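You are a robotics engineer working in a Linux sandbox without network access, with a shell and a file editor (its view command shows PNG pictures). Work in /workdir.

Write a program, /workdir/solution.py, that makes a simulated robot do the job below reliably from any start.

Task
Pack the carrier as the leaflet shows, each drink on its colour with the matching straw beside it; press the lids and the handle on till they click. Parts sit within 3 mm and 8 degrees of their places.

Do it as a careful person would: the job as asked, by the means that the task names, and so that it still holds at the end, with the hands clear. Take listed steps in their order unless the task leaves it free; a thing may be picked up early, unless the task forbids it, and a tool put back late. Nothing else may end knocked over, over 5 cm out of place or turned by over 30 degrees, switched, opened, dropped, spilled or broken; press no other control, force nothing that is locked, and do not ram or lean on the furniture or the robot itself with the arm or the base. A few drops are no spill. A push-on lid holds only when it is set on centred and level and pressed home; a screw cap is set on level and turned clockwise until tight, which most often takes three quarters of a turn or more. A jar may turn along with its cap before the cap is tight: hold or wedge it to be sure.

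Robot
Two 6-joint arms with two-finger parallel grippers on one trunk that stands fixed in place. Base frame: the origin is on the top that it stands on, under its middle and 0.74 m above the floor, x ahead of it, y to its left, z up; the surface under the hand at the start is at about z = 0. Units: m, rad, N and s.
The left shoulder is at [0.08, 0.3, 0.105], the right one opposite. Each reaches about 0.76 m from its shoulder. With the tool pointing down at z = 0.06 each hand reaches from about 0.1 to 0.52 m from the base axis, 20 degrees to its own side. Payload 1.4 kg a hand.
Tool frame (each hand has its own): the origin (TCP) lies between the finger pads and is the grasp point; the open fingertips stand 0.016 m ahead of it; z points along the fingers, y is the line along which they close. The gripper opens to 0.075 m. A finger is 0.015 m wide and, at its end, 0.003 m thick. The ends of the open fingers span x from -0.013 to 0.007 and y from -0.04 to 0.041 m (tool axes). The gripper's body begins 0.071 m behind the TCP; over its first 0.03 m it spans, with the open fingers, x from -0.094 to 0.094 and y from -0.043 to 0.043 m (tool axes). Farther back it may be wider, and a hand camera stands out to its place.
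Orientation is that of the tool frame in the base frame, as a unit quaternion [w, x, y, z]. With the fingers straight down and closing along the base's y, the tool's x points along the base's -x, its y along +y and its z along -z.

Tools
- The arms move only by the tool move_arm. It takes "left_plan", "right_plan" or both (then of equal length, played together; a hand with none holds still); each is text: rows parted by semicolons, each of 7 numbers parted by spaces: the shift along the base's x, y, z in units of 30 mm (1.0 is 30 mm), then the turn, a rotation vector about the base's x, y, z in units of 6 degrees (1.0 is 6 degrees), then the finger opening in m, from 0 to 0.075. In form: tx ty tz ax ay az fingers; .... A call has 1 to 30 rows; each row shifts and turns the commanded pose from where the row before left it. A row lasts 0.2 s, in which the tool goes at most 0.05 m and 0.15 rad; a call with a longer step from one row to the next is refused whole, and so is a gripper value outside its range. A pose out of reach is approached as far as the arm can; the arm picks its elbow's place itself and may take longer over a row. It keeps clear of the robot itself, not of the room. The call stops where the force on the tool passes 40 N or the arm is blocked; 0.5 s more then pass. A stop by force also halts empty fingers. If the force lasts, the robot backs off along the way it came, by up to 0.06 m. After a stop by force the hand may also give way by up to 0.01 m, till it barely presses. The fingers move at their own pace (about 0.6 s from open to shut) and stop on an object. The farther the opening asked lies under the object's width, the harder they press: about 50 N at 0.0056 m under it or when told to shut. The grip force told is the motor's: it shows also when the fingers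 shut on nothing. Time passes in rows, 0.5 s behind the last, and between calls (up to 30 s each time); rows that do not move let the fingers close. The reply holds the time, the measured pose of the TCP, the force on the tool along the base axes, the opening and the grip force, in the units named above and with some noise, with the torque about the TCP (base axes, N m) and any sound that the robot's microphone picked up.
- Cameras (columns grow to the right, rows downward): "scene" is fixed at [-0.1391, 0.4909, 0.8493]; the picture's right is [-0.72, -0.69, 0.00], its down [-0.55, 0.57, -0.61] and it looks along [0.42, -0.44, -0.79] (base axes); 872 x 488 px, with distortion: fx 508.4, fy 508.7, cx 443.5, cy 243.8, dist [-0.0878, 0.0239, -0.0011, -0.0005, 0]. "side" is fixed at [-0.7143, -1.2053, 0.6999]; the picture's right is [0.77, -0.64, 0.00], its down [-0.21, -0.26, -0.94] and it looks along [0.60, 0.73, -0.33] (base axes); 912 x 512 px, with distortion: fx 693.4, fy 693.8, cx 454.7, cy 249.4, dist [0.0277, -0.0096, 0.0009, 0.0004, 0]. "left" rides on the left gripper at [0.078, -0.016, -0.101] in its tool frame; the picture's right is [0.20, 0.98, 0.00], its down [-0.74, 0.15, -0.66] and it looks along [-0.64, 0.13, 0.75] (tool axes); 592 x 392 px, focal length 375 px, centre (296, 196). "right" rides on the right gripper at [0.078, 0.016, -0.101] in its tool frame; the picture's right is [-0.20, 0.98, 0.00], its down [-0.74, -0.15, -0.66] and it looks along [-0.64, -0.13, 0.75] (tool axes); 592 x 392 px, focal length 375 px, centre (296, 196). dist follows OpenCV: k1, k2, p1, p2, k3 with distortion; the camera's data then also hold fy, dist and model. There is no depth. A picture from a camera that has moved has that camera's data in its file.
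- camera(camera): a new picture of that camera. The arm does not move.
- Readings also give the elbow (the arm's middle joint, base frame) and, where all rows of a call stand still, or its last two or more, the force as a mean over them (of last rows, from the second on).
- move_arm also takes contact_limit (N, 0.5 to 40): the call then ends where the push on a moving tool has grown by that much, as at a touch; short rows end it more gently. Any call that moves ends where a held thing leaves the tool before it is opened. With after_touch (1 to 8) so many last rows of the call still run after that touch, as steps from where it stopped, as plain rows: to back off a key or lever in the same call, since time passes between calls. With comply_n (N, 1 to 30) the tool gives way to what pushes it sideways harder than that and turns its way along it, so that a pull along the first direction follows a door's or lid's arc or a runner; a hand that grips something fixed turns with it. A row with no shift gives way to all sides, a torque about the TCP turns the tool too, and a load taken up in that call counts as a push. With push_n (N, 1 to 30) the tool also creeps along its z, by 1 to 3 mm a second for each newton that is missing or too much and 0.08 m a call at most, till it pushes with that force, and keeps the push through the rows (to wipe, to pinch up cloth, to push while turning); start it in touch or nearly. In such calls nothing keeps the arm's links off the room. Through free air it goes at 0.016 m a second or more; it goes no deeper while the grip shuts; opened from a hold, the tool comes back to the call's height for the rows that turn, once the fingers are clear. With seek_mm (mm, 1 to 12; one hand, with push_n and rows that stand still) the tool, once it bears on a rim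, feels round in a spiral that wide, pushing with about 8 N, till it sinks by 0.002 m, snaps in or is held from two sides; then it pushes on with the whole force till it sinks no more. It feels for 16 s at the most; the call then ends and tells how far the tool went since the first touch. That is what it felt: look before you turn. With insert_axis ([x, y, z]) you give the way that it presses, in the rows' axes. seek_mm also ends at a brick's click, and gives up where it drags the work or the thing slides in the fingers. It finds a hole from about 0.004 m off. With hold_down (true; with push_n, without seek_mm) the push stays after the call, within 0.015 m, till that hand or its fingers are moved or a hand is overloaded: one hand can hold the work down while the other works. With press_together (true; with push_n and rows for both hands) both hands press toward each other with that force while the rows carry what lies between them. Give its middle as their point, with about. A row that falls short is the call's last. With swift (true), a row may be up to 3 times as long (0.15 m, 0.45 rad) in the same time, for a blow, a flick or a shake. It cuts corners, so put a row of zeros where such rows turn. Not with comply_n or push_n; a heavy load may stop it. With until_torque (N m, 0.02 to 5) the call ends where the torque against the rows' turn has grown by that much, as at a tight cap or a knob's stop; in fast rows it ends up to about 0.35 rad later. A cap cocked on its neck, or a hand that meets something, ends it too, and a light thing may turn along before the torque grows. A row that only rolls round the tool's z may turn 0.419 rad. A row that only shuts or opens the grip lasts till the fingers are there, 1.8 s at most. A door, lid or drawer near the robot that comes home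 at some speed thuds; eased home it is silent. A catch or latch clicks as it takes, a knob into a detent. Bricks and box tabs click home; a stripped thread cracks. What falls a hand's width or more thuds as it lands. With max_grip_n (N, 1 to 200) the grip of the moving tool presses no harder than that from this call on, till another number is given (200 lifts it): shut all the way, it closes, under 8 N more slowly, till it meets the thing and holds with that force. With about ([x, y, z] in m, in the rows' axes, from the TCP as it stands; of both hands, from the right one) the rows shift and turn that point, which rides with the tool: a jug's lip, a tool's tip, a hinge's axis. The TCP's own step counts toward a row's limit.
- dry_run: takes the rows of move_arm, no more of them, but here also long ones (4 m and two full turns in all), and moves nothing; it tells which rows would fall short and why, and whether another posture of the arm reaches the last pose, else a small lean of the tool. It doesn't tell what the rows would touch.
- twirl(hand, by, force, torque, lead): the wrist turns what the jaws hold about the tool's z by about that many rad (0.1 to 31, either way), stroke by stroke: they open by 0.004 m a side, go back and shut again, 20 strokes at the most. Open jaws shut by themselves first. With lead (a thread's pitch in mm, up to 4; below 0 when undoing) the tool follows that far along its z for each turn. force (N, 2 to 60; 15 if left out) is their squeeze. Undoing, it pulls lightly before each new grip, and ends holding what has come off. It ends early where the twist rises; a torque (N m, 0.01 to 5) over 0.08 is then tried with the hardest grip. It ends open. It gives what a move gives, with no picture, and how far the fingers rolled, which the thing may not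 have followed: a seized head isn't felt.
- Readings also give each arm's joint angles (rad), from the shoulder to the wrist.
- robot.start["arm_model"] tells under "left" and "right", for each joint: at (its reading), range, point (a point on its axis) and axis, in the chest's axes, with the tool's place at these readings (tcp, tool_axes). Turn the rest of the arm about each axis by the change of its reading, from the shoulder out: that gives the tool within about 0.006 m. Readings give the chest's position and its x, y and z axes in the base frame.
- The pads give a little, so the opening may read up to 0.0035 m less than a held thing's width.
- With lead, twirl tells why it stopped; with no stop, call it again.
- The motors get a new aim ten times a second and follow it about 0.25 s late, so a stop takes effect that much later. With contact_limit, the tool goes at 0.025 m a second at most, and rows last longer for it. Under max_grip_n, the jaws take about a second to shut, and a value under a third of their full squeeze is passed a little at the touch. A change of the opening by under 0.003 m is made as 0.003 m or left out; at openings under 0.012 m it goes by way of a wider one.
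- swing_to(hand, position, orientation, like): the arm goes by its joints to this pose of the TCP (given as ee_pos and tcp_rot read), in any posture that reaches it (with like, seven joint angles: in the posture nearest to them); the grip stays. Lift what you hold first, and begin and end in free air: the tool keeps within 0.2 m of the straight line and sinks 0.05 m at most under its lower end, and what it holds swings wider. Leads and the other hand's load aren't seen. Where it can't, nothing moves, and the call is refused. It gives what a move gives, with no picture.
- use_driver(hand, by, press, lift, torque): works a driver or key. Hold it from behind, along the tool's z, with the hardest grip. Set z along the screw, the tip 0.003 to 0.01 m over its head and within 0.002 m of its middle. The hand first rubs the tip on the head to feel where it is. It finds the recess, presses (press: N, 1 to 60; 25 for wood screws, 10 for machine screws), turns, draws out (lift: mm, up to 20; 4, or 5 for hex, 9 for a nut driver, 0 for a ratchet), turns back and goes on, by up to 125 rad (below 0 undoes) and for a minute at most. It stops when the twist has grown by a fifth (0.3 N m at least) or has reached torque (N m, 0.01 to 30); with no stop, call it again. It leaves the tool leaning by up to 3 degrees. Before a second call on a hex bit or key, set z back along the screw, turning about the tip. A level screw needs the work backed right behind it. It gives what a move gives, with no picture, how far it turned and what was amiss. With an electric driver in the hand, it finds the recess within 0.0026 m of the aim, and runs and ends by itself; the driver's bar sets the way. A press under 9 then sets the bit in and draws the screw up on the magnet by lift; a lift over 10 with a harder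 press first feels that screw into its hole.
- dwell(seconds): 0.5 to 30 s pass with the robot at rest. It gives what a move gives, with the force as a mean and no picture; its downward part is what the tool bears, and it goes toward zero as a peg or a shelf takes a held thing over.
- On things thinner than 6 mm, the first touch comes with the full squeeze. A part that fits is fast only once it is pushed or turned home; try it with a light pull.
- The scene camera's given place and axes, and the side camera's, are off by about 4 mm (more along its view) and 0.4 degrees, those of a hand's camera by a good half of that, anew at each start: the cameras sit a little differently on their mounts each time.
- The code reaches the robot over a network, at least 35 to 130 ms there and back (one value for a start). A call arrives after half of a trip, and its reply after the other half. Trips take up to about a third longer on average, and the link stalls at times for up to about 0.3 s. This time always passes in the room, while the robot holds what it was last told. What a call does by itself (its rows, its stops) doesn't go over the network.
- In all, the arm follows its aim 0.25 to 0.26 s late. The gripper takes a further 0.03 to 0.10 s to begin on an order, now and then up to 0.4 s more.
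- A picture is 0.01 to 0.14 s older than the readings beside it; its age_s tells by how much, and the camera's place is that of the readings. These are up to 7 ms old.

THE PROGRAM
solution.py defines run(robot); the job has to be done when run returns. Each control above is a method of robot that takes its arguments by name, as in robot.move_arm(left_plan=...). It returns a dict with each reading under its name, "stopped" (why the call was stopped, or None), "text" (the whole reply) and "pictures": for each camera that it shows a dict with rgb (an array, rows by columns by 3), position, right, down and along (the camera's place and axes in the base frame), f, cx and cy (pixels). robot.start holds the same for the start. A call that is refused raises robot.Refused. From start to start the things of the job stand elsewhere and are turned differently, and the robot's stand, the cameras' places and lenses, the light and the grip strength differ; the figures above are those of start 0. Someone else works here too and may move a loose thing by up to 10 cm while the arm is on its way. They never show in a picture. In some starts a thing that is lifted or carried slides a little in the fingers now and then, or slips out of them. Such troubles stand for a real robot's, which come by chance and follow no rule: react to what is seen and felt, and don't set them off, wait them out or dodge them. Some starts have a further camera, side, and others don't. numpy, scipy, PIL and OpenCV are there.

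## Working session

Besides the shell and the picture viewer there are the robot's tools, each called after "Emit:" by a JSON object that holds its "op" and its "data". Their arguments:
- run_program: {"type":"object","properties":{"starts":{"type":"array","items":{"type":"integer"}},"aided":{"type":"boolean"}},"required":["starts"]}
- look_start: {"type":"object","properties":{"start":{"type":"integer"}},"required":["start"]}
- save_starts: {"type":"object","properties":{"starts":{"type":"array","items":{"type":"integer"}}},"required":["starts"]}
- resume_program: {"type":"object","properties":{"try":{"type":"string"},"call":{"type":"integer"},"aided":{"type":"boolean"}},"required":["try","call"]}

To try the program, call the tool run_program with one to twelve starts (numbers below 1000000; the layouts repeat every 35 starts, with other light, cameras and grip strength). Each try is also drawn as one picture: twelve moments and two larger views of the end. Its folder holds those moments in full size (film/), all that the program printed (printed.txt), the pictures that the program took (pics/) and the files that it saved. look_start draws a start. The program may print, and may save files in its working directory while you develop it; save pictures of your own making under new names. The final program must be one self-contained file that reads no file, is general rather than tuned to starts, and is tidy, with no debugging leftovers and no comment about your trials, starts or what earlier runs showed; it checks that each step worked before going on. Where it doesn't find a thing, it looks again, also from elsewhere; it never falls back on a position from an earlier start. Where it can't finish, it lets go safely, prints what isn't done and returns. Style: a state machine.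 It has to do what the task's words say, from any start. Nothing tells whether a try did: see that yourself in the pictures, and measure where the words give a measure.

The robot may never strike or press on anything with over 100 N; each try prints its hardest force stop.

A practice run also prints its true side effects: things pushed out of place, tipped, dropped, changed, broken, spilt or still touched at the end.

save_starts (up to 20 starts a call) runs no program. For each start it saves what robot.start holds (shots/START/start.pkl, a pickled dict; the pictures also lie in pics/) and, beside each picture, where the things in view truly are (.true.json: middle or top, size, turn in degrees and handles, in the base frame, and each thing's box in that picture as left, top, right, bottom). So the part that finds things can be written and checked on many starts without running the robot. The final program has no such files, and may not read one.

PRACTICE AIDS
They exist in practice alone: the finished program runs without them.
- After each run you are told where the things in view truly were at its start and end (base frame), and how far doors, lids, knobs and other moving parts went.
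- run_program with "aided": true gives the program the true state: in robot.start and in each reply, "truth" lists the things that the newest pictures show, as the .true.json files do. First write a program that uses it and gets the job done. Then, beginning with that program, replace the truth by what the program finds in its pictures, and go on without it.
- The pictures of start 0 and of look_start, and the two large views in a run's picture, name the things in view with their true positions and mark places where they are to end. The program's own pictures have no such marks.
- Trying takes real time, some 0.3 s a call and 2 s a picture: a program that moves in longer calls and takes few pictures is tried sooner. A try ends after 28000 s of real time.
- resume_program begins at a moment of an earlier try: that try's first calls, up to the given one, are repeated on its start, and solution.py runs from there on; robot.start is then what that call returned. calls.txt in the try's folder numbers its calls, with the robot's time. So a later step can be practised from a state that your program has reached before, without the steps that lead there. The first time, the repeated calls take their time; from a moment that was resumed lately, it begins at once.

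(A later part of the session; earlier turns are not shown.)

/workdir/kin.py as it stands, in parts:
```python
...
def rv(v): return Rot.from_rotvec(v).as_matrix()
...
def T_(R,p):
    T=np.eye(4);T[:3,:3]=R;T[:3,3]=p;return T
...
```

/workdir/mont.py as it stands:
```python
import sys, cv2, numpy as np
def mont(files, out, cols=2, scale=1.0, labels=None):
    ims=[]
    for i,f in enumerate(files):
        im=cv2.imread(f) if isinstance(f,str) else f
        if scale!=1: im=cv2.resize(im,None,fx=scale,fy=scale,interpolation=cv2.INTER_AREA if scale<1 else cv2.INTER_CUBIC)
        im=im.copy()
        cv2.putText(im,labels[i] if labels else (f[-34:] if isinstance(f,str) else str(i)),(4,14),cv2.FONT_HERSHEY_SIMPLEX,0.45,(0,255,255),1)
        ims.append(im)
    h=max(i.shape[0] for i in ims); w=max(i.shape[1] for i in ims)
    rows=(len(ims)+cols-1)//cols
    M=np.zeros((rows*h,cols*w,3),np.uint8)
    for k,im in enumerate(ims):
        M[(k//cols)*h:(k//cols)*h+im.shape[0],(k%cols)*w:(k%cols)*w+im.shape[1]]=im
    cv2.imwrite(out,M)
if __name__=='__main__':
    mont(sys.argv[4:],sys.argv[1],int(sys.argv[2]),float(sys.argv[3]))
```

View /workdir/view/m1.png

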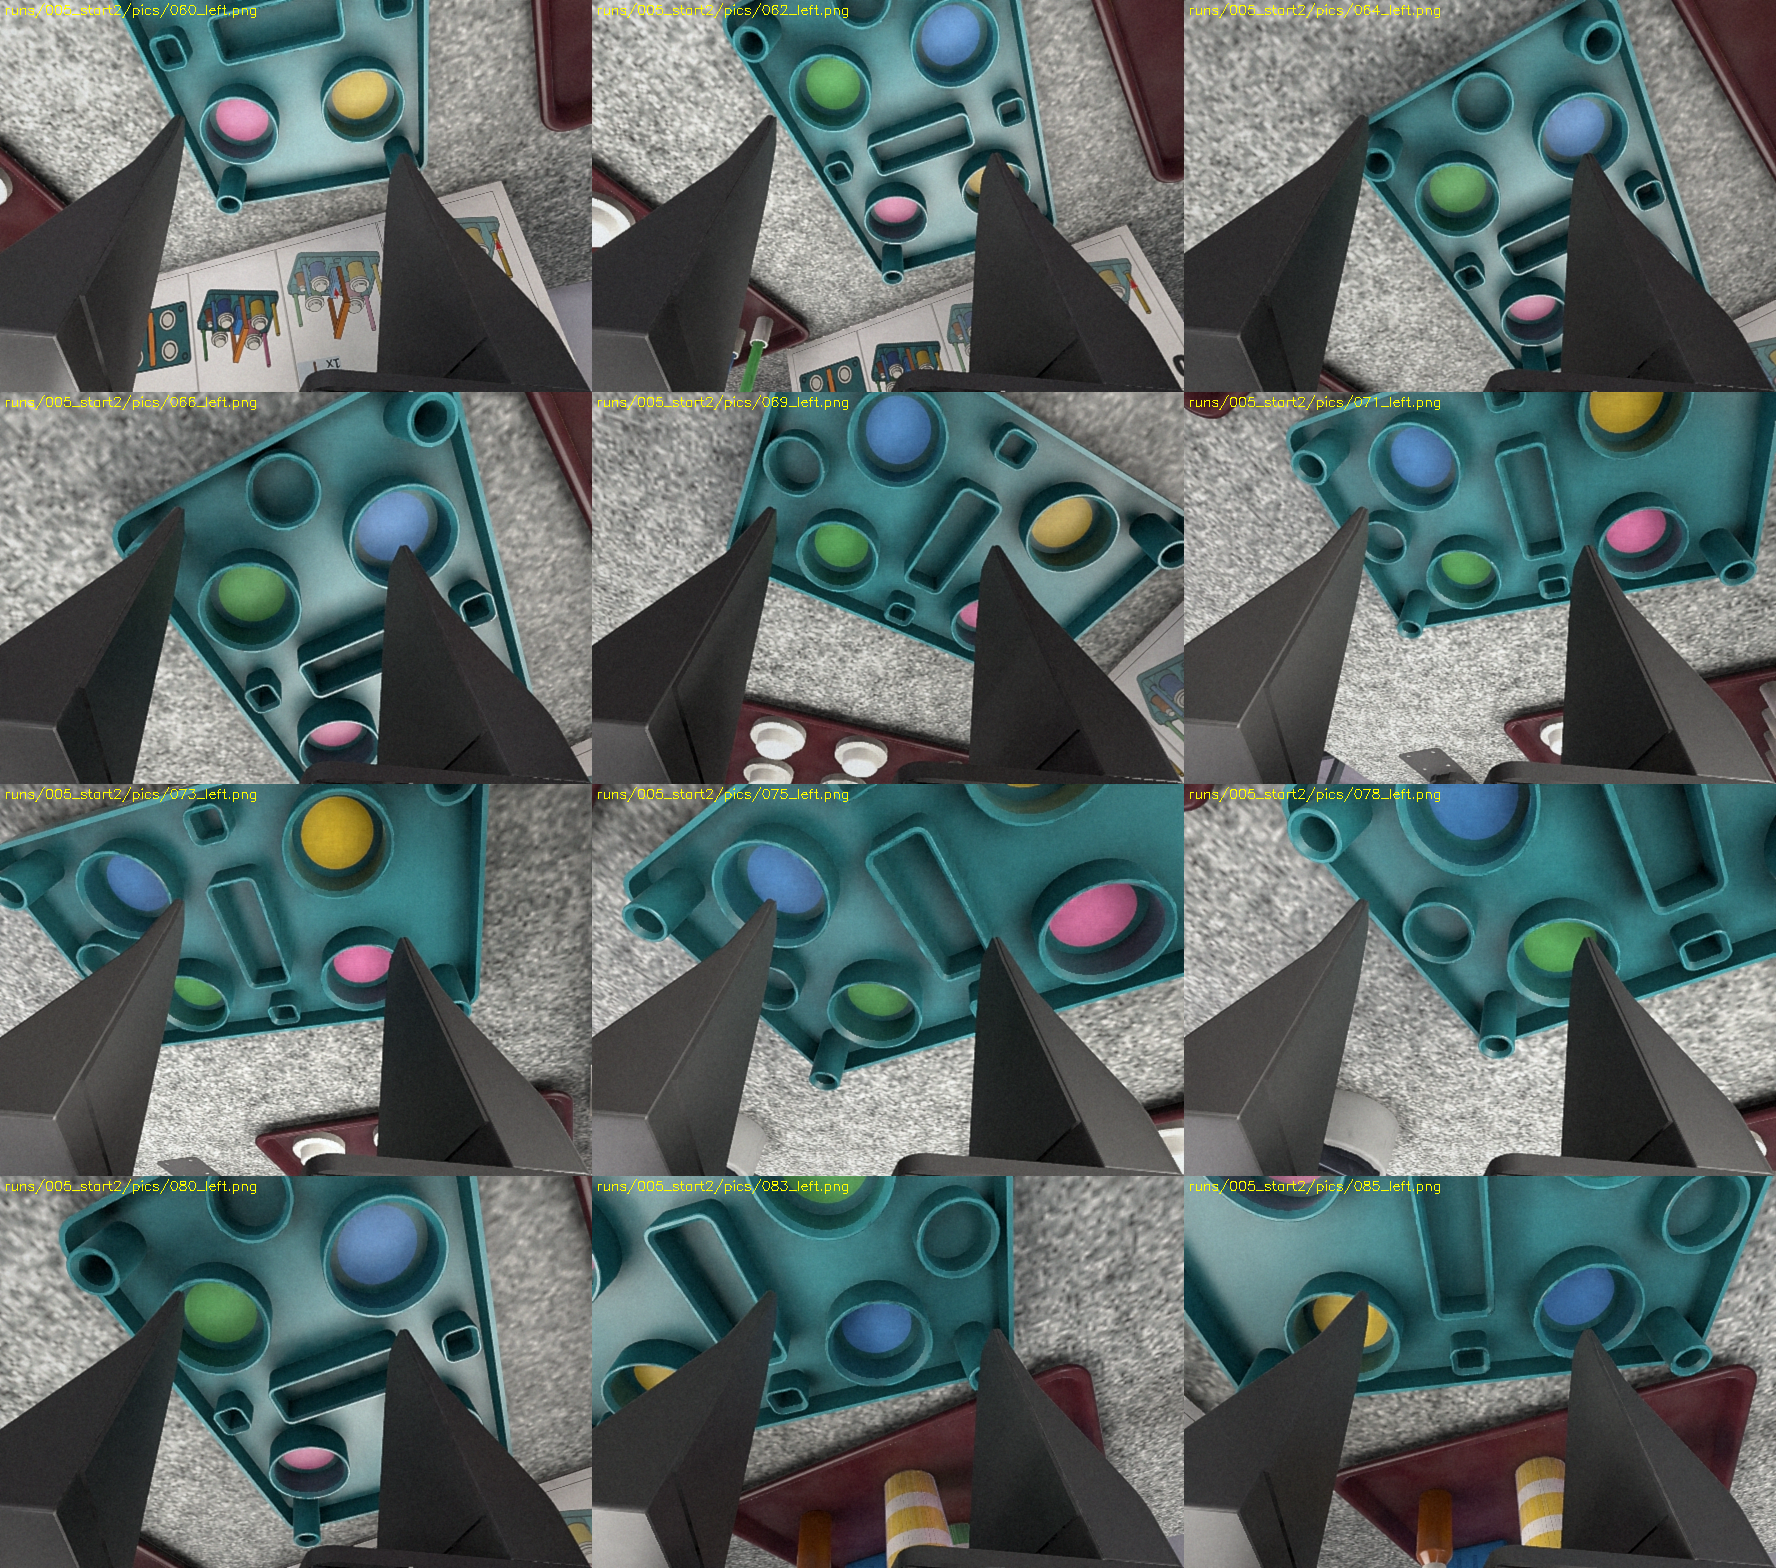

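```bash
cd /workdir; python3 - <<'E'
import cv2
a=cv2.imread('runs/005_start2/pics/066_left.png');b=cv2.imread('runs/005_start2/pics/078_left.png')
import numpy as np
cv2.imwrite('view/a.png',np.hstack([cv2.resize(a[0:330,230:520],None,fx=3,fy=3,interpolation=cv2.INTER_CUBIC),cv2.resize(b[0:330,290:580],None,fx=3,fy=3,interpolation=cv2.INTER_CUBIC)]))
E
```

```text
(no output)
```

View /workdir/view/a.png

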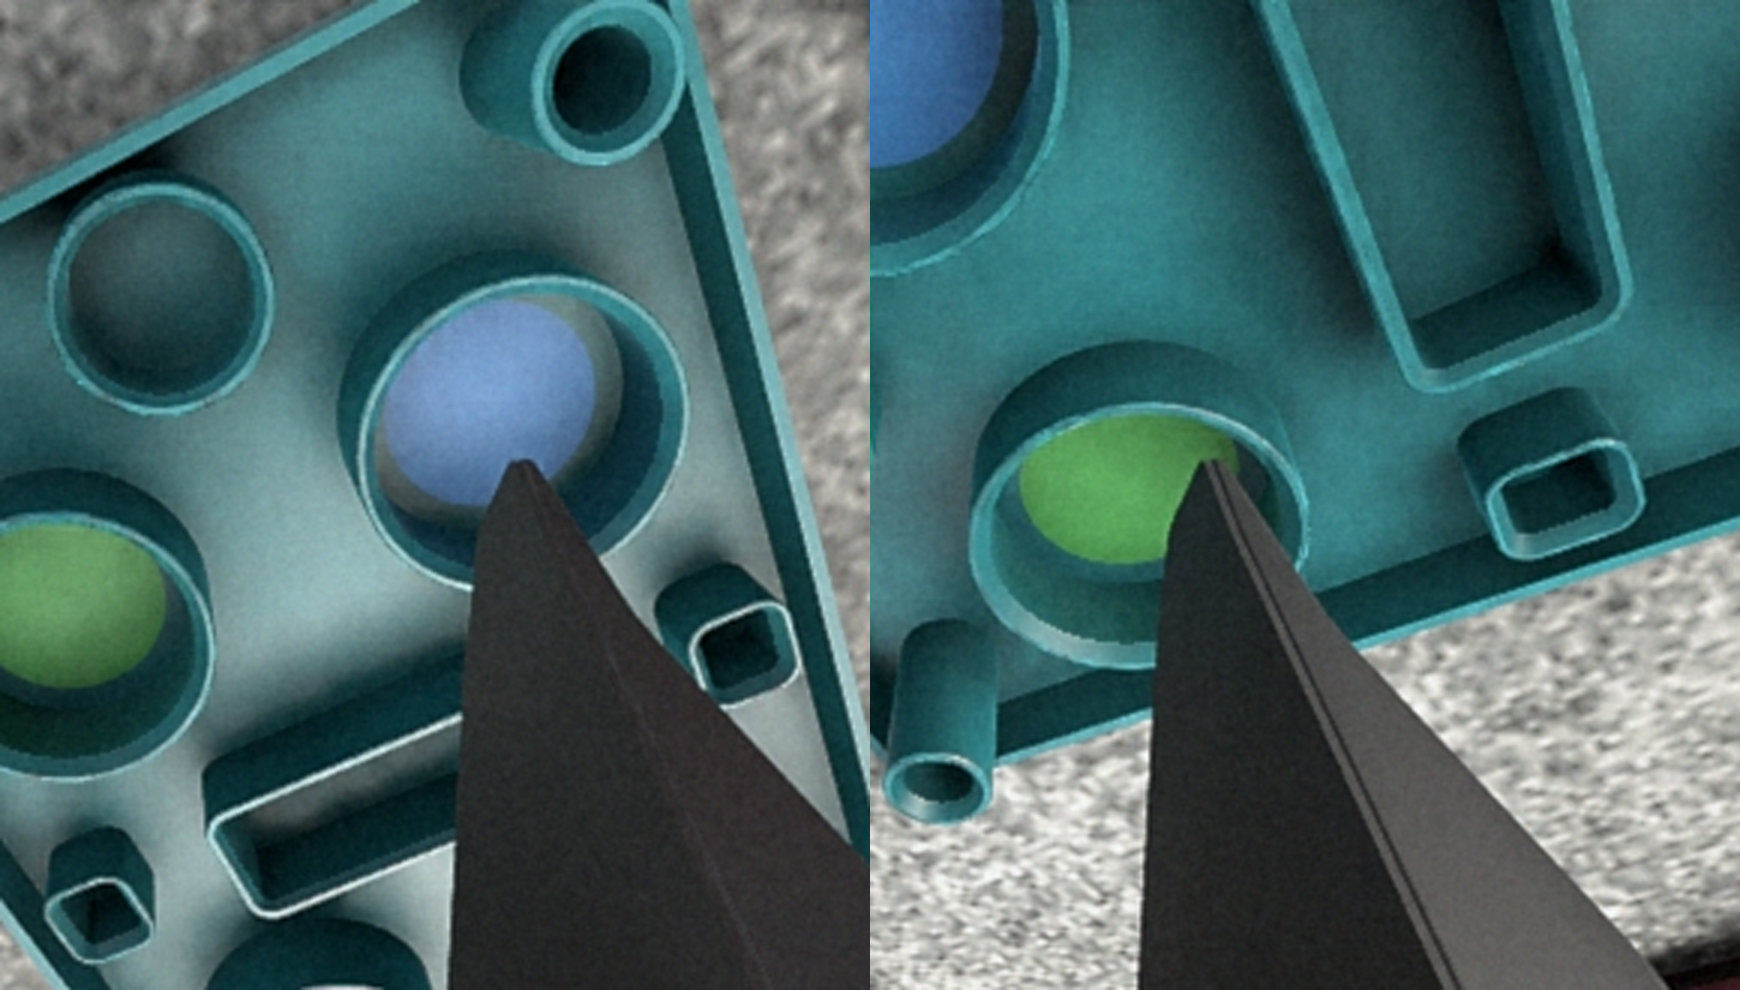

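```bash
cd /workdir; cat > vis0.py <<'E'
import numpy as np, cv2, pickle
from kin import *
np.set_printoptions(precision=4,suppress=True,linewidth=220)
class Cam:
    def __init__(s,p,T=None):
        if T is None:
            u,_,v=np.linalg.svd(np.array([p['right'],p['down'],p['along']]).T);T=T_(u@v,p['position'])
        s.T=T;s.f=np.array([p['f'],p.get('fy',p['f'])]);s.c=np.array([p['cx'],p['cy']])-0.5;s.dist=np.array(p['dist'],float) if 'dist' in p else None;s.p=p
    def proj(s,X):
        x=(np.asarray(X)-s.T[:3,3])@s.T[:3,:3];u=x[...,:2]/x[...,2:]
        if s.dist is not None:
            k1,k2,p1,p2,k3=s.dist;r=(u**2).sum(-1);a,b=u[...,0],u[...,1];g=1+r*(k1+r*(k2+r*k3))
            u=np.stack([a*g+2*p1*a*b+p2*(r+2*a*a),b*g+p1*(r+2*b*b)+2*p2*a*b],-1)
        return u*s.f+s.c
    def ray(s,uv):
        u=(np.array(uv,float).reshape(-1,2)-s.c)/s.f
        if s.dist is not None: u=cv2.undistortPoints(u[:,None],np.eye(3),s.dist)[:,0]
        return np.c_[u,np.ones(len(u))]@s.T[:3,:3].T
    def onz(s,uv,z):
        d=s.ray(uv);return s.T[:3,3]+d*((z-s.T[2,3])/d[:,2])[:,None]
E
python3 - <<'E'
from vis0 import *
s=pickle.load(open('shots/2/start.pkl','rb'));c=Cam(s['pictures']['scene'])
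R=rv([0,0,np.radians(171)])
def bp(pts,z): 
    print(z,((c.onz(np.array(pts)/5+[370,0]-.4,z)-[.342,.084,0])@R)[:,:2].round(4).tolist())
bp([(305,792),(575,860),(118,1168),(428,1258)],.043)
bp([(317,905),(493,958),(220,1115),(410,1172),(258,905),(376,905)],.022)
bp([(315,924),(490,972),(220,1132),(408,1185),(272,924),(358,924)],.004)
bp([(276,1237),(234,1237),(318,1237)],.016)
bp([(217,995),(508,1075),(196,990),(238,1000)],.022)
bp([(290,985),(452,1030),(270,1035),(437,1080)],.022)
E
```

```text
0.043 [[-0.1141, -0.0698], [-0.1137, 0.0612], [0.1057, -0.0719], [0.1053, 0.0599]]
0.022 [[-0.0675, -0.0479], [-0.0635, 0.0383], [0.0559, -0.0484], [0.0572, 0.0375], [-0.0588, -0.0739], [-0.0762, -0.022]]
0.004 [[-0.0706, -0.0505], [-0.0694, 0.0362], [0.0534, -0.0507], [0.053, 0.0357], [-0.0641, -0.0698], [-0.0771, -0.0312]]
0.016 [[0.1015, -0.0064], [0.107, -0.0229], [0.0959, 0.0101]]
0.022 [[-0.0039, -0.0729], [-0.0035, 0.0627], [-0.0035, -0.0829], [-0.0042, -0.063]]
0.022 [[-0.0196, -0.0438], [-0.0188, 0.0325], [0.0093, -0.0427], [0.0089, 0.0342]]
```

```bash
cd /workdir; cat > ba.py <<'E'
from vis0 import *
from scipy.optimize import least_squares
from scipy.ndimage import map_coordinates, gaussian_filter1d
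from mont import mont
import sys
def rrect(cx,cy,hx,hy,r,z,n=8,m=(0,0)):
    P=[];Tn=[]
    for k,(sx,sy) in enumerate([(1,1),(-1,1),(-1,-1),(1,-1)]):
        a=(k+(np.arange(n)+.5)/n)*np.pi/2
        P.append(np.c_[cx+sx*(hx-r)+r*np.cos(a),cy+sy*(hy-r)+r*np.sin(a)]);Tn.append(np.c_[-np.sin(a),np.cos(a)])
        mm=m[k%2]
        if mm:
            t=(np.arange(mm)+.5)/mm*2-1
            if k%2==0: P.append(np.c_[cx-sx*t*(hx-r),np.full(mm,cy+sy*hy)]);Tn.append(np.tile([-sx,0],(mm,1)))
            else: P.append(np.c_[np.full(mm,cx+sx*hx),cy-sy*t*(hy-r)]);Tn.append(np.tile([0,-sy],(mm,1)))
    P=np.vstack(P);Tn=np.vstack(Tn)
    return np.c_[P,np.full(len(P),z)],np.c_[Tn,np.zeros(len(P))]
G=dict(wx=.061,wy=.043,wr=.0265,wz=.02,sx=.11,sy=.066,sr=.0095,bx=.105,br=.017,bz=.015,hy=.067,ha=.0095,hb=.0095,hr=.004,hz=.022,ia=.0145,ib=.0385,ir=.004,iz=.022,dr=.019,dz=.004,oz=.014,ow=.0012,orr=.011)
names=list(G)
def model(g):
    g=dict(zip(names,g));C=[]
    for a in(1,-1):
        for b in(1,-1):
            C.append((0,)+rrect(a*g['wx'],b*g['wy'],g['wr'],g['wr'],g['wr'],g['wz'],12))
            C.append((1,)+rrect(a*g['wx'],b*g['wy'],g['dr'],g['dr'],g['dr'],g['dz'],8))
            C.append((0,)+rrect(a*g['sx'],b*g['sy'],g['sr'],g['sr'],g['sr'],.043,5))
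        C.append((0,)+rrect(0,a*g['hy'],g['ha'],g['hb'],g['hr'],g['hz'],2,(4,4)))
    C.append((0,)+rrect(g['bx'],0,g['br'],g['br'],g['br'],g['bz'],8))
    C.append((0,)+rrect(0,0,g['ia'],g['ib'],g['ir'],g['iz'],2,(6,18)))
    C.append((2,)+rrect(0,0,.131,.086,g['orr'],g['oz'],4,(40,26)))
    return np.vstack([c[1] for c in C]),np.vstack([c[2] for c in C]),np.concatenate([np.full(len(c[1]),c[0]) for c in C]),np.concatenate([np.full(len(c[1]),i) for i,c in enumerate(C)])
FM=np.ones((392,592),np.uint8)
cv2.fillPoly(FM,[np.array([(180,108),(192,120),(180,260),(140,392),(0,392),(0,245),(140,150)]),np.array([(402,145),(450,200),(592,320),(592,392),(295,392),(305,362),(378,360),(380,170)])],0)
def feats(rgb):
    f=rgb.astype(np.float32);L=np.log(f.mean(2)+15)
    s=f.sum(2)+30;teal=(np.minimum(f[...,1],f[...,2]*1.1)-f[...,0])/s*3
    ch=np.sqrt(((f[...,1]-f[...,2])/s)**2+(np.maximum(0,f[...,0]-f[...,1])/s)**2)*3
    return L,ch,teal
def measure(F,cam,P,Tn,K,rng):
    u=cam.proj(P);t=cam.proj(P+Tn*1e-4)-u;t/=np.linalg.norm(t,axis=1)[:,None];n=np.c_[-t[:,1],t[:,0]]
    ok=(u[:,0]>4)&(u[:,0]<587)&(u[:,1]>4)&(u[:,1]<387)&(((P-cam.T[:3,3])@cam.T[:3,2])>0.02)
    ok[ok]&=FM[u[ok,1].astype(int),u[ok,0].astype(int)]>0
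    s=np.arange(-rng-4,rng+4.1,.5);S=np.zeros((len(P),len(s)))
    for k in range(3):
        i=ok&(K==k);pr=0
        for o in(-1.5,0,1.5):
            g=u[i,None]+s[None,:,None]*n[i,None]+o*t[i,None];pr=pr+map_coordinates(F[k],[g[...,1],g[...,0]],order=1,mode='nearest')/3
        if k==0:S[i]=-gaussian_filter1d(pr,2,order=2)*12
        else:S[i]=-gaussian_filter1d(pr,2,order=1)*6
    S[:,:8]=0;S[:,-8:]=0
    j=(S*np.exp(-.5*(s/rng)**2)).argmax(1).clip(1,len(s)-2);a=np.arange(len(P));v=S[a,j]
    d=s[j]+.5*np.clip(.5*(S[a,j-1]-S[a,j+1])/np.minimum(S[a,j-1]-2*v+S[a,j+1],-1e-9),-1,1)
    ok&=v>0.08
    return u+n*d[:,None],n,ok,v
def upd(T,x): return T@T_(rv(x[3:]),x[:3])
def load(run):
    L=pickle.load(open(run+'/log.pkl','rb'));c=[t for t in L[0]['truth'] if t['name']=='cup carrier'][0]
    W=T_(rv([0,0,np.radians(c['yaw'])]),c['centre'][:2]+[0]);V=[]
    for d in L:
        if d['tag']=='car':
            cam=Cam(d['pictures'][d['cam']]);T0=cam.T.copy();cam.T=np.linalg.inv(W)@cam.T
            V.append(dict(cam=cam,F=feats(cam.p['rgb']),W=W,T0=T0,d=d,run=run,start=L[0]))
    return V
def coarse(v,g):
    P,Tn,K,I=model(g);cam=v['cam'];L=cv2.GaussianBlur(v['F'][0],(0,0),1.2)
    ridge=np.clip((L-cv2.GaussianBlur(L,(0,0),3))*8,0,1)*(cv2.GaussianBlur(v['F'][2],(0,0),3)>.15)*FM
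    ridge=cv2.GaussianBlur(ridge.astype(np.float32),(0,0),2);ridge-=cv2.GaussianBlur(ridge,(0,0),8)
    best=(-1,)
    for dz in(-.008,0,.008):
      for rz in np.radians(np.arange(-6,7,2)):
        c=Cam(cam.p,upd(cam.T,np.array([0,0,dz,0,0,rz])));u=np.round(c.proj(P[K==0])).astype(int)
        u=u[(u[:,0]>=0)&(u[:,0]<592)&(u[:,1]>=0)&(u[:,1]<392)];t=np.zeros((392,592),np.float32);t[u[:,1],u[:,0]]=1
        m=cv2.matchTemplate(cv2.copyMakeBorder(ridge,70,70,70,70,0),t,cv2.TM_CCORR);y,x=np.unravel_index(m.argmax(),m.shape)
        if m.max()>best[0]:best=(m.max(),c,np.array([x-70,y-70]))
    _,c,sh=best;u=c.proj(P[K==0]);ok=(u[:,0]>=0)&(u[:,0]<592)&(u[:,1]>=0)&(u[:,1]<392)
    r=least_squares(lambda x:np.r_[(Cam(cam.p,upd(c.T,x)).proj(P[K==0][ok])-u[ok]-sh).ravel()/10,x[:3]/.005],np.zeros(6))
    cam.T=upd(c.T,r.x)
def fitpose(v,g,rngs):
    P,Tn,K,I=model(g);cam=v['cam']
    for rng in rngs:
        m,n,ok,w=measure(v['F'],cam,P,Tn,K,rng)
        r=least_squares(lambda x:np.r_[((Cam(cam.p,upd(cam.T,x)).proj(P[ok])-m[ok])*n[ok]).sum(1),x[:3]/.01],np.zeros(6),loss='cauchy',f_scale=rng/5,x_scale=.01)
        cam.T=upd(cam.T,r.x)
    return r.fun
def draw(v,g,sc=1):
    P,Tn,K,I=model(g);im=cv2.resize(v['cam'].p['rgb'][...,::-1],None,fx=sc,fy=sc,interpolation=cv2.INTER_CUBIC)
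    for u in v['cam'].proj(P):
        if abs(u).max()<1000: cv2.circle(im,tuple(np.round((u+.5)*sc-.5).astype(int)),1 if sc>1 else 0,(0,0,255),-1)
    return im
if __name__=='__main__':
    V=sum([load('runs/005_start%d'%i) for i in(2,37,5)],[]);g=np.array(list(G.values()))
    for v in V: coarse(v,g);f=fitpose(v,g,[12,10,8,6,4,4]);v['q']=np.mean(abs(f)<1.2);v['n']=len(f)
    print([(round(v['q'],2),v['n']) for v in V])
    for it in range(6):
        rng=[5,4,3,3,2,2][it]
        U=[v for v in V if v['q']>.45 and v['n']>150]
        P,Tn,K,I=model(g);A=np.zeros((len(g),)*2);b=np.zeros(len(g))
        dP=[(model(g+np.eye(len(g))[i]*1e-5)[0]-P)/1e-5 for i in range(len(g))]
        for v in U:
            cam=v['cam'];m,n,ok,w=measure(v['F'],cam,P,Tn,K,rng);res=lambda c,P:((c.proj(P[ok])-m[ok])*n[ok]).sum(1)
            r=res(cam,P);Jg=np.array([(res(cam,P+d*1e-6)-r)/1e-6 for d in dP]).T;Jp=np.array([(res(Cam(cam.p,upd(cam.T,e*1e-6)),P)-r)/1e-6 for e in np.eye(6)]).T
            w=1/(1+(r/(rng/4))**2);H=np.linalg.inv(Jp.T@(Jp*w[:,None]));B=Jg.T@(Jp*w[:,None])
            A+=Jg.T@(Jg*w[:,None])-B@H@B.T;b+=Jg.T@(w*r)-B@H@(Jp.T@(w*r))
        g=g-np.linalg.solve(A+np.eye(len(g))*1e5,b)
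        for v in V: f=fitpose(v,g,[rng+2,rng]);v['q']=np.mean(abs(f)<1.0);v['n']=len(f)
        print(len(U),dict(zip(names,np.round(g*1000,2).tolist())))
    print([(round(float(v['q']),2),v['n']) for v in V])
    pickle.dump((g,V),open('ba.pkl','wb'))
    mont([draw(V[i],g,1.5) for i in(1,3,8,9)],'view/m1.png',2)
E
time python3 ba.py | sed 's/np.float64//g'
```

```text
[((0.55), 327), ((0.59), 501), ((0.51), 431), ((0.57), 388), ((0.63), 476), ((0.57), 509), ((0.53), 438), ((0.54), 381), ((0.57), 279), ((0.52), 421), ((0.42), 165), ((0.55), 294), ((0.54), 346), ((0.59), 440), ((0.59), 356), ((0.42), 473), ((0.83), 12), ((1.0), 3), ((0.57), 346), ((0.58), 515), ((0.52), 424), ((0.54), 368), ((0.64), 506), ((0.59), 540), ((0.5), 471), ((0.54), 416), ((0.54), 297), ((0.48), 447), ((0.52), 292), ((0.55), 331), ((0.53), 383), ((0.6), 462), ((0.57), 383), ((0.46), 466), ((0.78), 55), ((1.0), 3), ((0.56), 321), ((0.56), 466), ((0.48), 443), ((0.55), 402), ((0.47), 372), ((0.54), 459), ((0.58), 443), ((0.5), 375), ((0.52), 371), ((0.54), 264), ((0.47), 434), ((0.56), 313), ((0.59), 346), ((0.63), 406), ((0.59), 446), ((0.51), 292), ((0.48), 473), ((0.61), 36), ((1.0), 3)]
47 {'wx': 60.92, 'wy': 43.02, 'wr': 26.59, 'wz': 22.26, 'sx': 110.17, 'sy': 66.21, 'sr': 9.43, 'bx': 106.37, 'br': 17.03, 'bz': 17.55, 'hy': 67.93, 'ha': 9.64, 'hb': 9.22, 'hr': 5.11, 'hz': 20.93, 'ia': 14.19, 'ib': 38.27, 'ir': 5.29, 'iz': 21.97, 'dr': 18.73, 'dz': 4.87, 'oz': 14.93, 'ow': 1.2, 'orr': 10.9}
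48 {'wx': 60.87, 'wy': 42.99, 'wr': 26.63, 'wz': 23.88, 'sx': 110.23, 'sy': 66.19, 'sr': 9.37, 'bx': 106.61, 'br': 17.09, 'bz': 19.04, 'hy': 68.09, 'ha': 9.86, 'hb': 8.97, 'hr': 5.36, 'hz': 20.71, 'ia': 14.11, 'ib': 38.11, 'ir': 5.41, 'iz': 22.4, 'dr': 18.69, 'dz': 5.62, 'oz': 15.9, 'ow': 1.2, 'orr': 11.42}
48 {'wx': 60.85, 'wy': 42.94, 'wr': 26.62, 'wz': 24.95, 'sx': 110.3, 'sy': 66.12, 'sr': 9.32, 'bx': 106.69, 'br': 17.1, 'bz': 20.39, 'hy': 67.94, 'ha': 9.92, 'hb': 8.91, 'hr': 5.32, 'hz': 21.29, 'ia': 14.09, 'ib': 38.03, 'ir': 5.43, 'iz': 23.09, 'dr': 18.72, 'dz': 6.28, 'oz': 16.74, 'ow': 1.2, 'orr': 11.86}
48 {'wx': 60.82, 'wy': 42.89, 'wr': 26.6, 'wz': 26.01, 'sx': 110.5, 'sy': 66.0, 'sr': 9.21, 'bx': 106.69, 'br': 17.09, 'bz': 21.68, 'hy': 67.83, 'ha': 9.92, 'hb': 8.89, 'hr': 5.28, 'hz': 22.2, 'ia': 14.08, 'ib': 37.98, 'ir': 5.45, 'iz': 24.05, 'dr': 18.75, 'dz': 7.17, 'oz': 17.69, 'ow': 1.2, 'orr': 12.33}
48 {'wx': 60.78, 'wy': 42.85, 'wr': 26.57, 'wz': 26.49, 'sx': 110.53, 'sy': 65.88, 'sr': 9.15, 'bx': 106.64, 'br': 17.07, 'bz': 22.26, 'hy': 67.75, 'ha': 9.91, 'hb': 8.87, 'hr': 5.26, 'hz': 22.64, 'ia': 14.07, 'ib': 37.95, 'ir': 5.46, 'iz': 24.51, 'dr': 18.78, 'dz': 7.53, 'oz': 18.11, 'ow': 1.2, 'orr': 12.69}
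48 {'wx': 60.73, 'wy': 42.81, 'wr': 26.55, 'wz': 26.71, 'sx': 110.5, 'sy': 65.78, 'sr': 9.11, 'bx': 106.58, 'br': 17.05, 'bz': 22.55, 'hy': 67.68, 'ha': 9.91, 'hb': 8.86, 'hr': 5.25, 'hz': 22.84, 'ia': 14.06, 'ib': 37.91, 'ir': 5.46, 'iz': 24.72, 'dr': 18.79, 'dz': 7.7, 'oz': 18.29, 'ow': 1.2, 'orr': 13.02}
[(0.82, 321), (0.88, 494), (0.82, 434), (0.83, 389), (0.97, 472), (0.91, 498), (0.97, 439), (0.85, 380), (0.84, 273), (0.89, 426), (0.66, 122), (0.9, 303), (0.91, 339), (0.93, 441), (0.85, 352), (0.93, 470), (0.73, 11), (1.0, 3), (0.84, 340), (0.89, 510), (0.79, 419), (0.81, 378), (0.96, 501), (0.89, 524), (0.93, 459), (0.85, 412), (0.89, 298), (0.81, 440), (0.92, 290), (0.88, 330), (0.87, 380), (0.94, 449), (0.88, 374), (0.94, 476), (0.72, 54), (1.0, 3), (0.84, 310), (0.85, 463), (0.82, 426), (0.84, 411), (0.77, 376), (0.96, 453), (0.9, 432), (0.93, 360), (0.93, 368), (0.87, 260), (0.82, 432), (0.92, 313), (0.83, 350), (0.86, 400), (0.91, 446), (0.87, 278), (0.94, 483), (0.79, 28), (1.0, 3)]
real	0m23.287s
user	0m21.098s
sys	0m2.192s
```

View /workdir/view/m1.png

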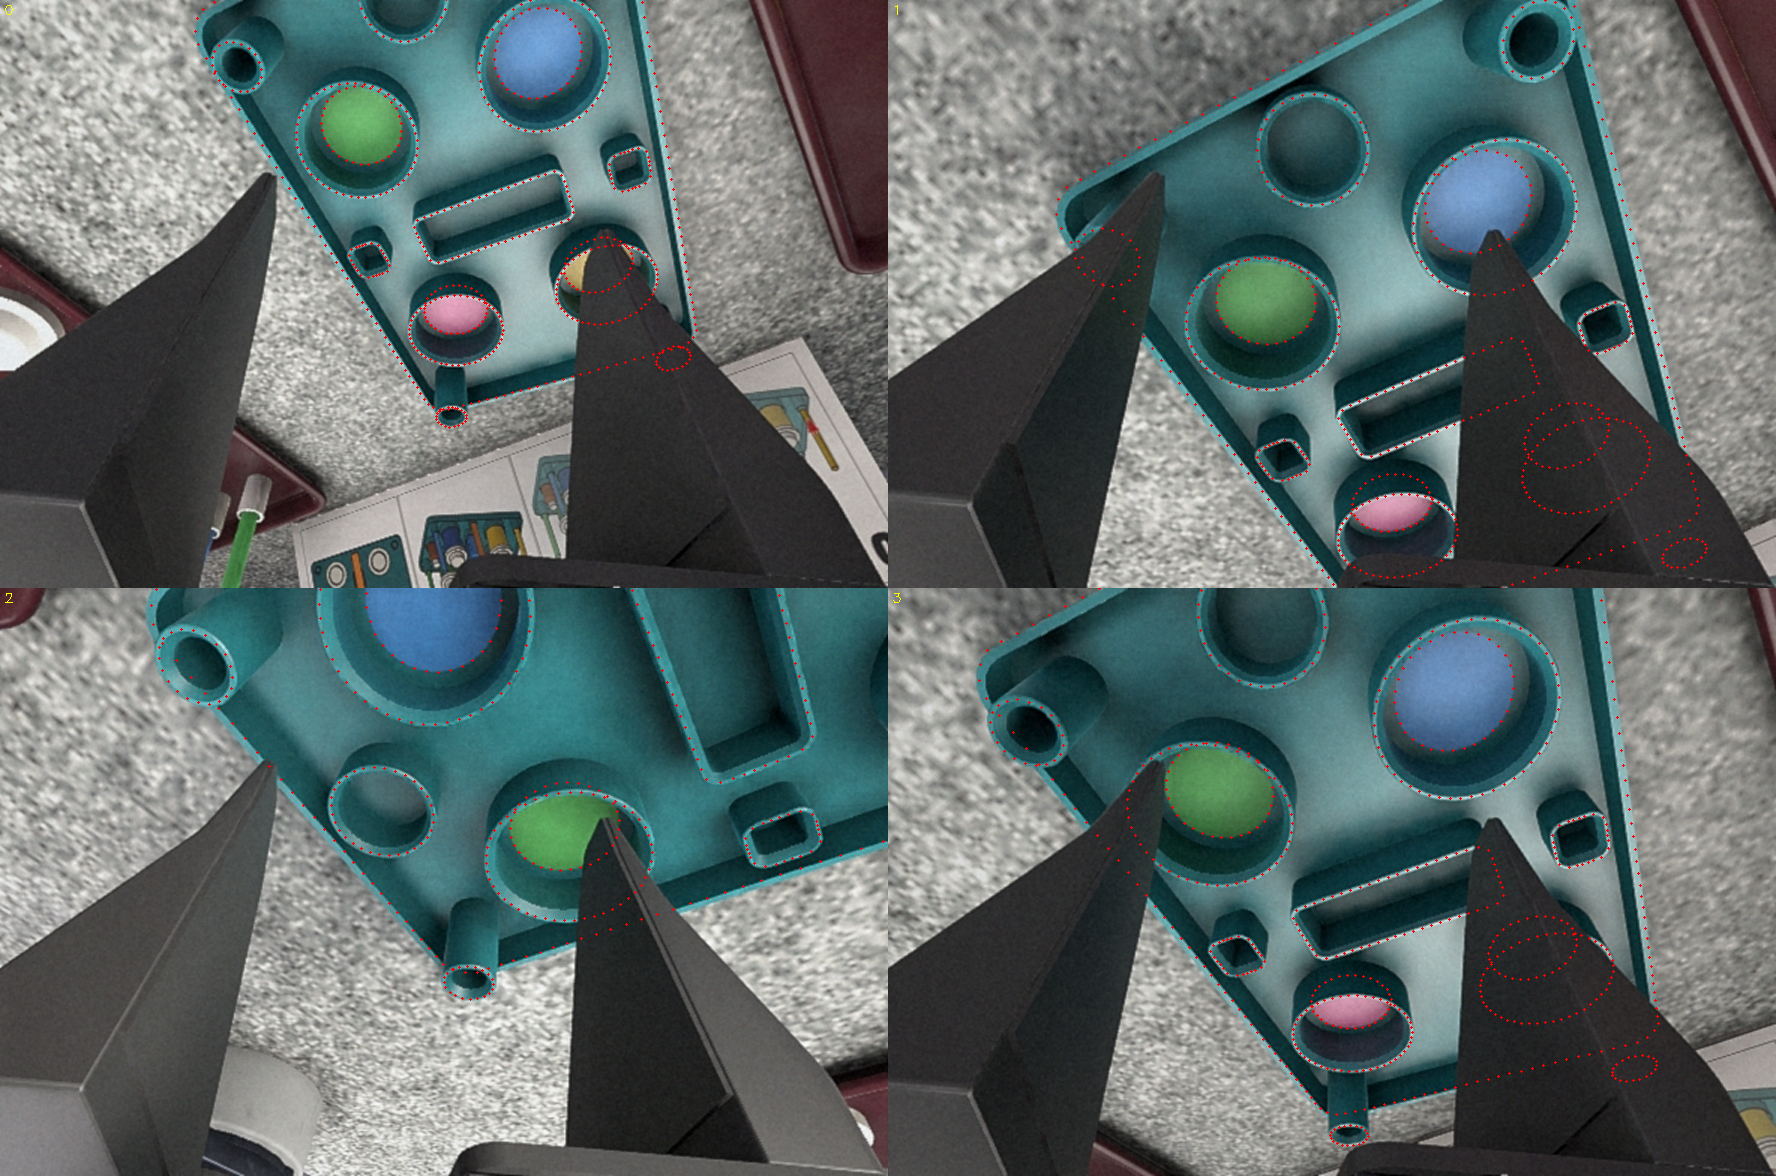

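```bash
cd /workdir; cat > ba2.py <<'E'
from ba import *
g,V=pickle.load(open('ba.pkl','rb'))
for it in range(14):
    rng=[6,6,6,5,5,4,4,3,3,3,2,2,2,2][it]
    U=[v for v in V if v['q']>.45 and v['n']>150]
    P,Tn,K,I=model(g);A=np.zeros((len(g),)*2);b=np.zeros(len(g))
    dP=[(model(g+np.eye(len(g))[i]*1e-5)[0]-P)/1e-5 for i in range(len(g))]
    for v in U:
        cam=v['cam'];m,n,ok,w=measure(v['F'],cam,P,Tn,K,rng);res=lambda c,P:((c.proj(P[ok])-m[ok])*n[ok]).sum(1)
        r=res(cam,P);Jg=np.array([(res(cam,P+d*1e-6)-r)/1e-6 for d in dP]).T;Jp=np.array([(res(Cam(cam.p,upd(cam.T,e*1e-6)),P)-r)/1e-6 for e in np.eye(6)]).T
        w=1/(1+(r/(rng/3))**2);H=np.linalg.inv(Jp.T@(Jp*w[:,None]));B=Jg.T@(Jp*w[:,None])
        A+=Jg.T@(Jg*w[:,None])-B@H@B.T;b+=Jg.T@(w*r)-B@H@(Jp.T@(w*r))
    g=g-np.linalg.solve(A+np.eye(len(g))*1e5,b)
    for v in U: f=fitpose(v,g,[rng+2,rng]);v['q']=np.mean(abs(f)<1.0);v['n']=len(f)
    if it%3==1: print(len(U),np.round(g*1000,2).tolist())
print(dict(zip(names,np.round(g*1000,2).tolist())))
pickle.dump((g,V),open('ba2.pkl','wb'))
ims=[]
for v in V:
    for a in(1,-1):
        for b in (1,-1):
            X=np.array([a*.11,b*.066,.043]);u=v['cam'].proj(X)
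            if v['n']>150 and 45<u[0]<547 and 45<u[1]<347 and FM[int(u[1]),int(u[0])]:
                im=draw(v,g,4);x,y=(u*4).astype(int);ims.append((np.linalg.norm(X-v['cam'].T[:3,3]),im[y-170:y+170,x-170:x+170]))
ims.sort(key=lambda t:t[0]);mont([i for _,i in ims[:20:2]],'view/m1.png',5)
E
time python3 ba2.py
```

```text
48 [60.86, 42.92, 26.61, 26.81, 110.67, 65.87, 9.06, 106.73, 17.08, 22.5, 67.89, 9.9, 8.89, 5.28, 22.99, 14.08, 37.98, 5.48, 24.82, 18.51, 8.58, 18.53, 1.2, 12.93]
48 [60.9, 42.94, 26.63, 26.74, 110.78, 65.9, 9.1, 106.82, 17.09, 22.48, 67.92, 9.91, 8.9, 5.29, 22.92, 14.09, 38.01, 5.45, 24.77, 18.5, 8.53, 18.4, 1.2, 12.72]
48 [60.83, 42.88, 26.6, 26.75, 110.69, 65.84, 9.12, 106.77, 17.08, 22.61, 67.81, 9.92, 8.88, 5.27, 22.89, 14.08, 37.97, 5.46, 24.77, 18.65, 8.12, 18.3, 1.2, 13.05]
48 [60.72, 42.79, 26.54, 26.81, 110.5, 65.71, 9.09, 106.59, 17.05, 22.71, 67.66, 9.9, 8.85, 5.25, 22.94, 14.06, 37.9, 5.46, 24.82, 18.73, 7.94, 18.35, 1.2, 13.75]
48 [60.59, 42.7, 26.48, 26.85, 110.25, 65.56, 9.07, 106.35, 17.0, 22.77, 67.5, 9.88, 8.83, 5.23, 22.98, 14.03, 37.81, 5.46, 24.86, 18.73, 7.93, 18.38, 1.2, 14.47]
{'wx': 60.59, 'wy': 42.7, 'wr': 26.48, 'wz': 26.85, 'sx': 110.25, 'sy': 65.56, 'sr': 9.07, 'bx': 106.35, 'br': 17.0, 'bz': 22.77, 'hy': 67.5, 'ha': 9.88, 'hb': 8.83, 'hr': 5.23, 'hz': 22.98, 'ia': 14.03, 'ib': 37.81, 'ir': 5.46, 'iz': 24.86, 'dr': 18.73, 'dz': 7.93, 'oz': 18.38, 'ow': 1.2, 'orr': 14.47}
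real	0m18.227s
user	0m17.464s
sys	0m1.303s
```

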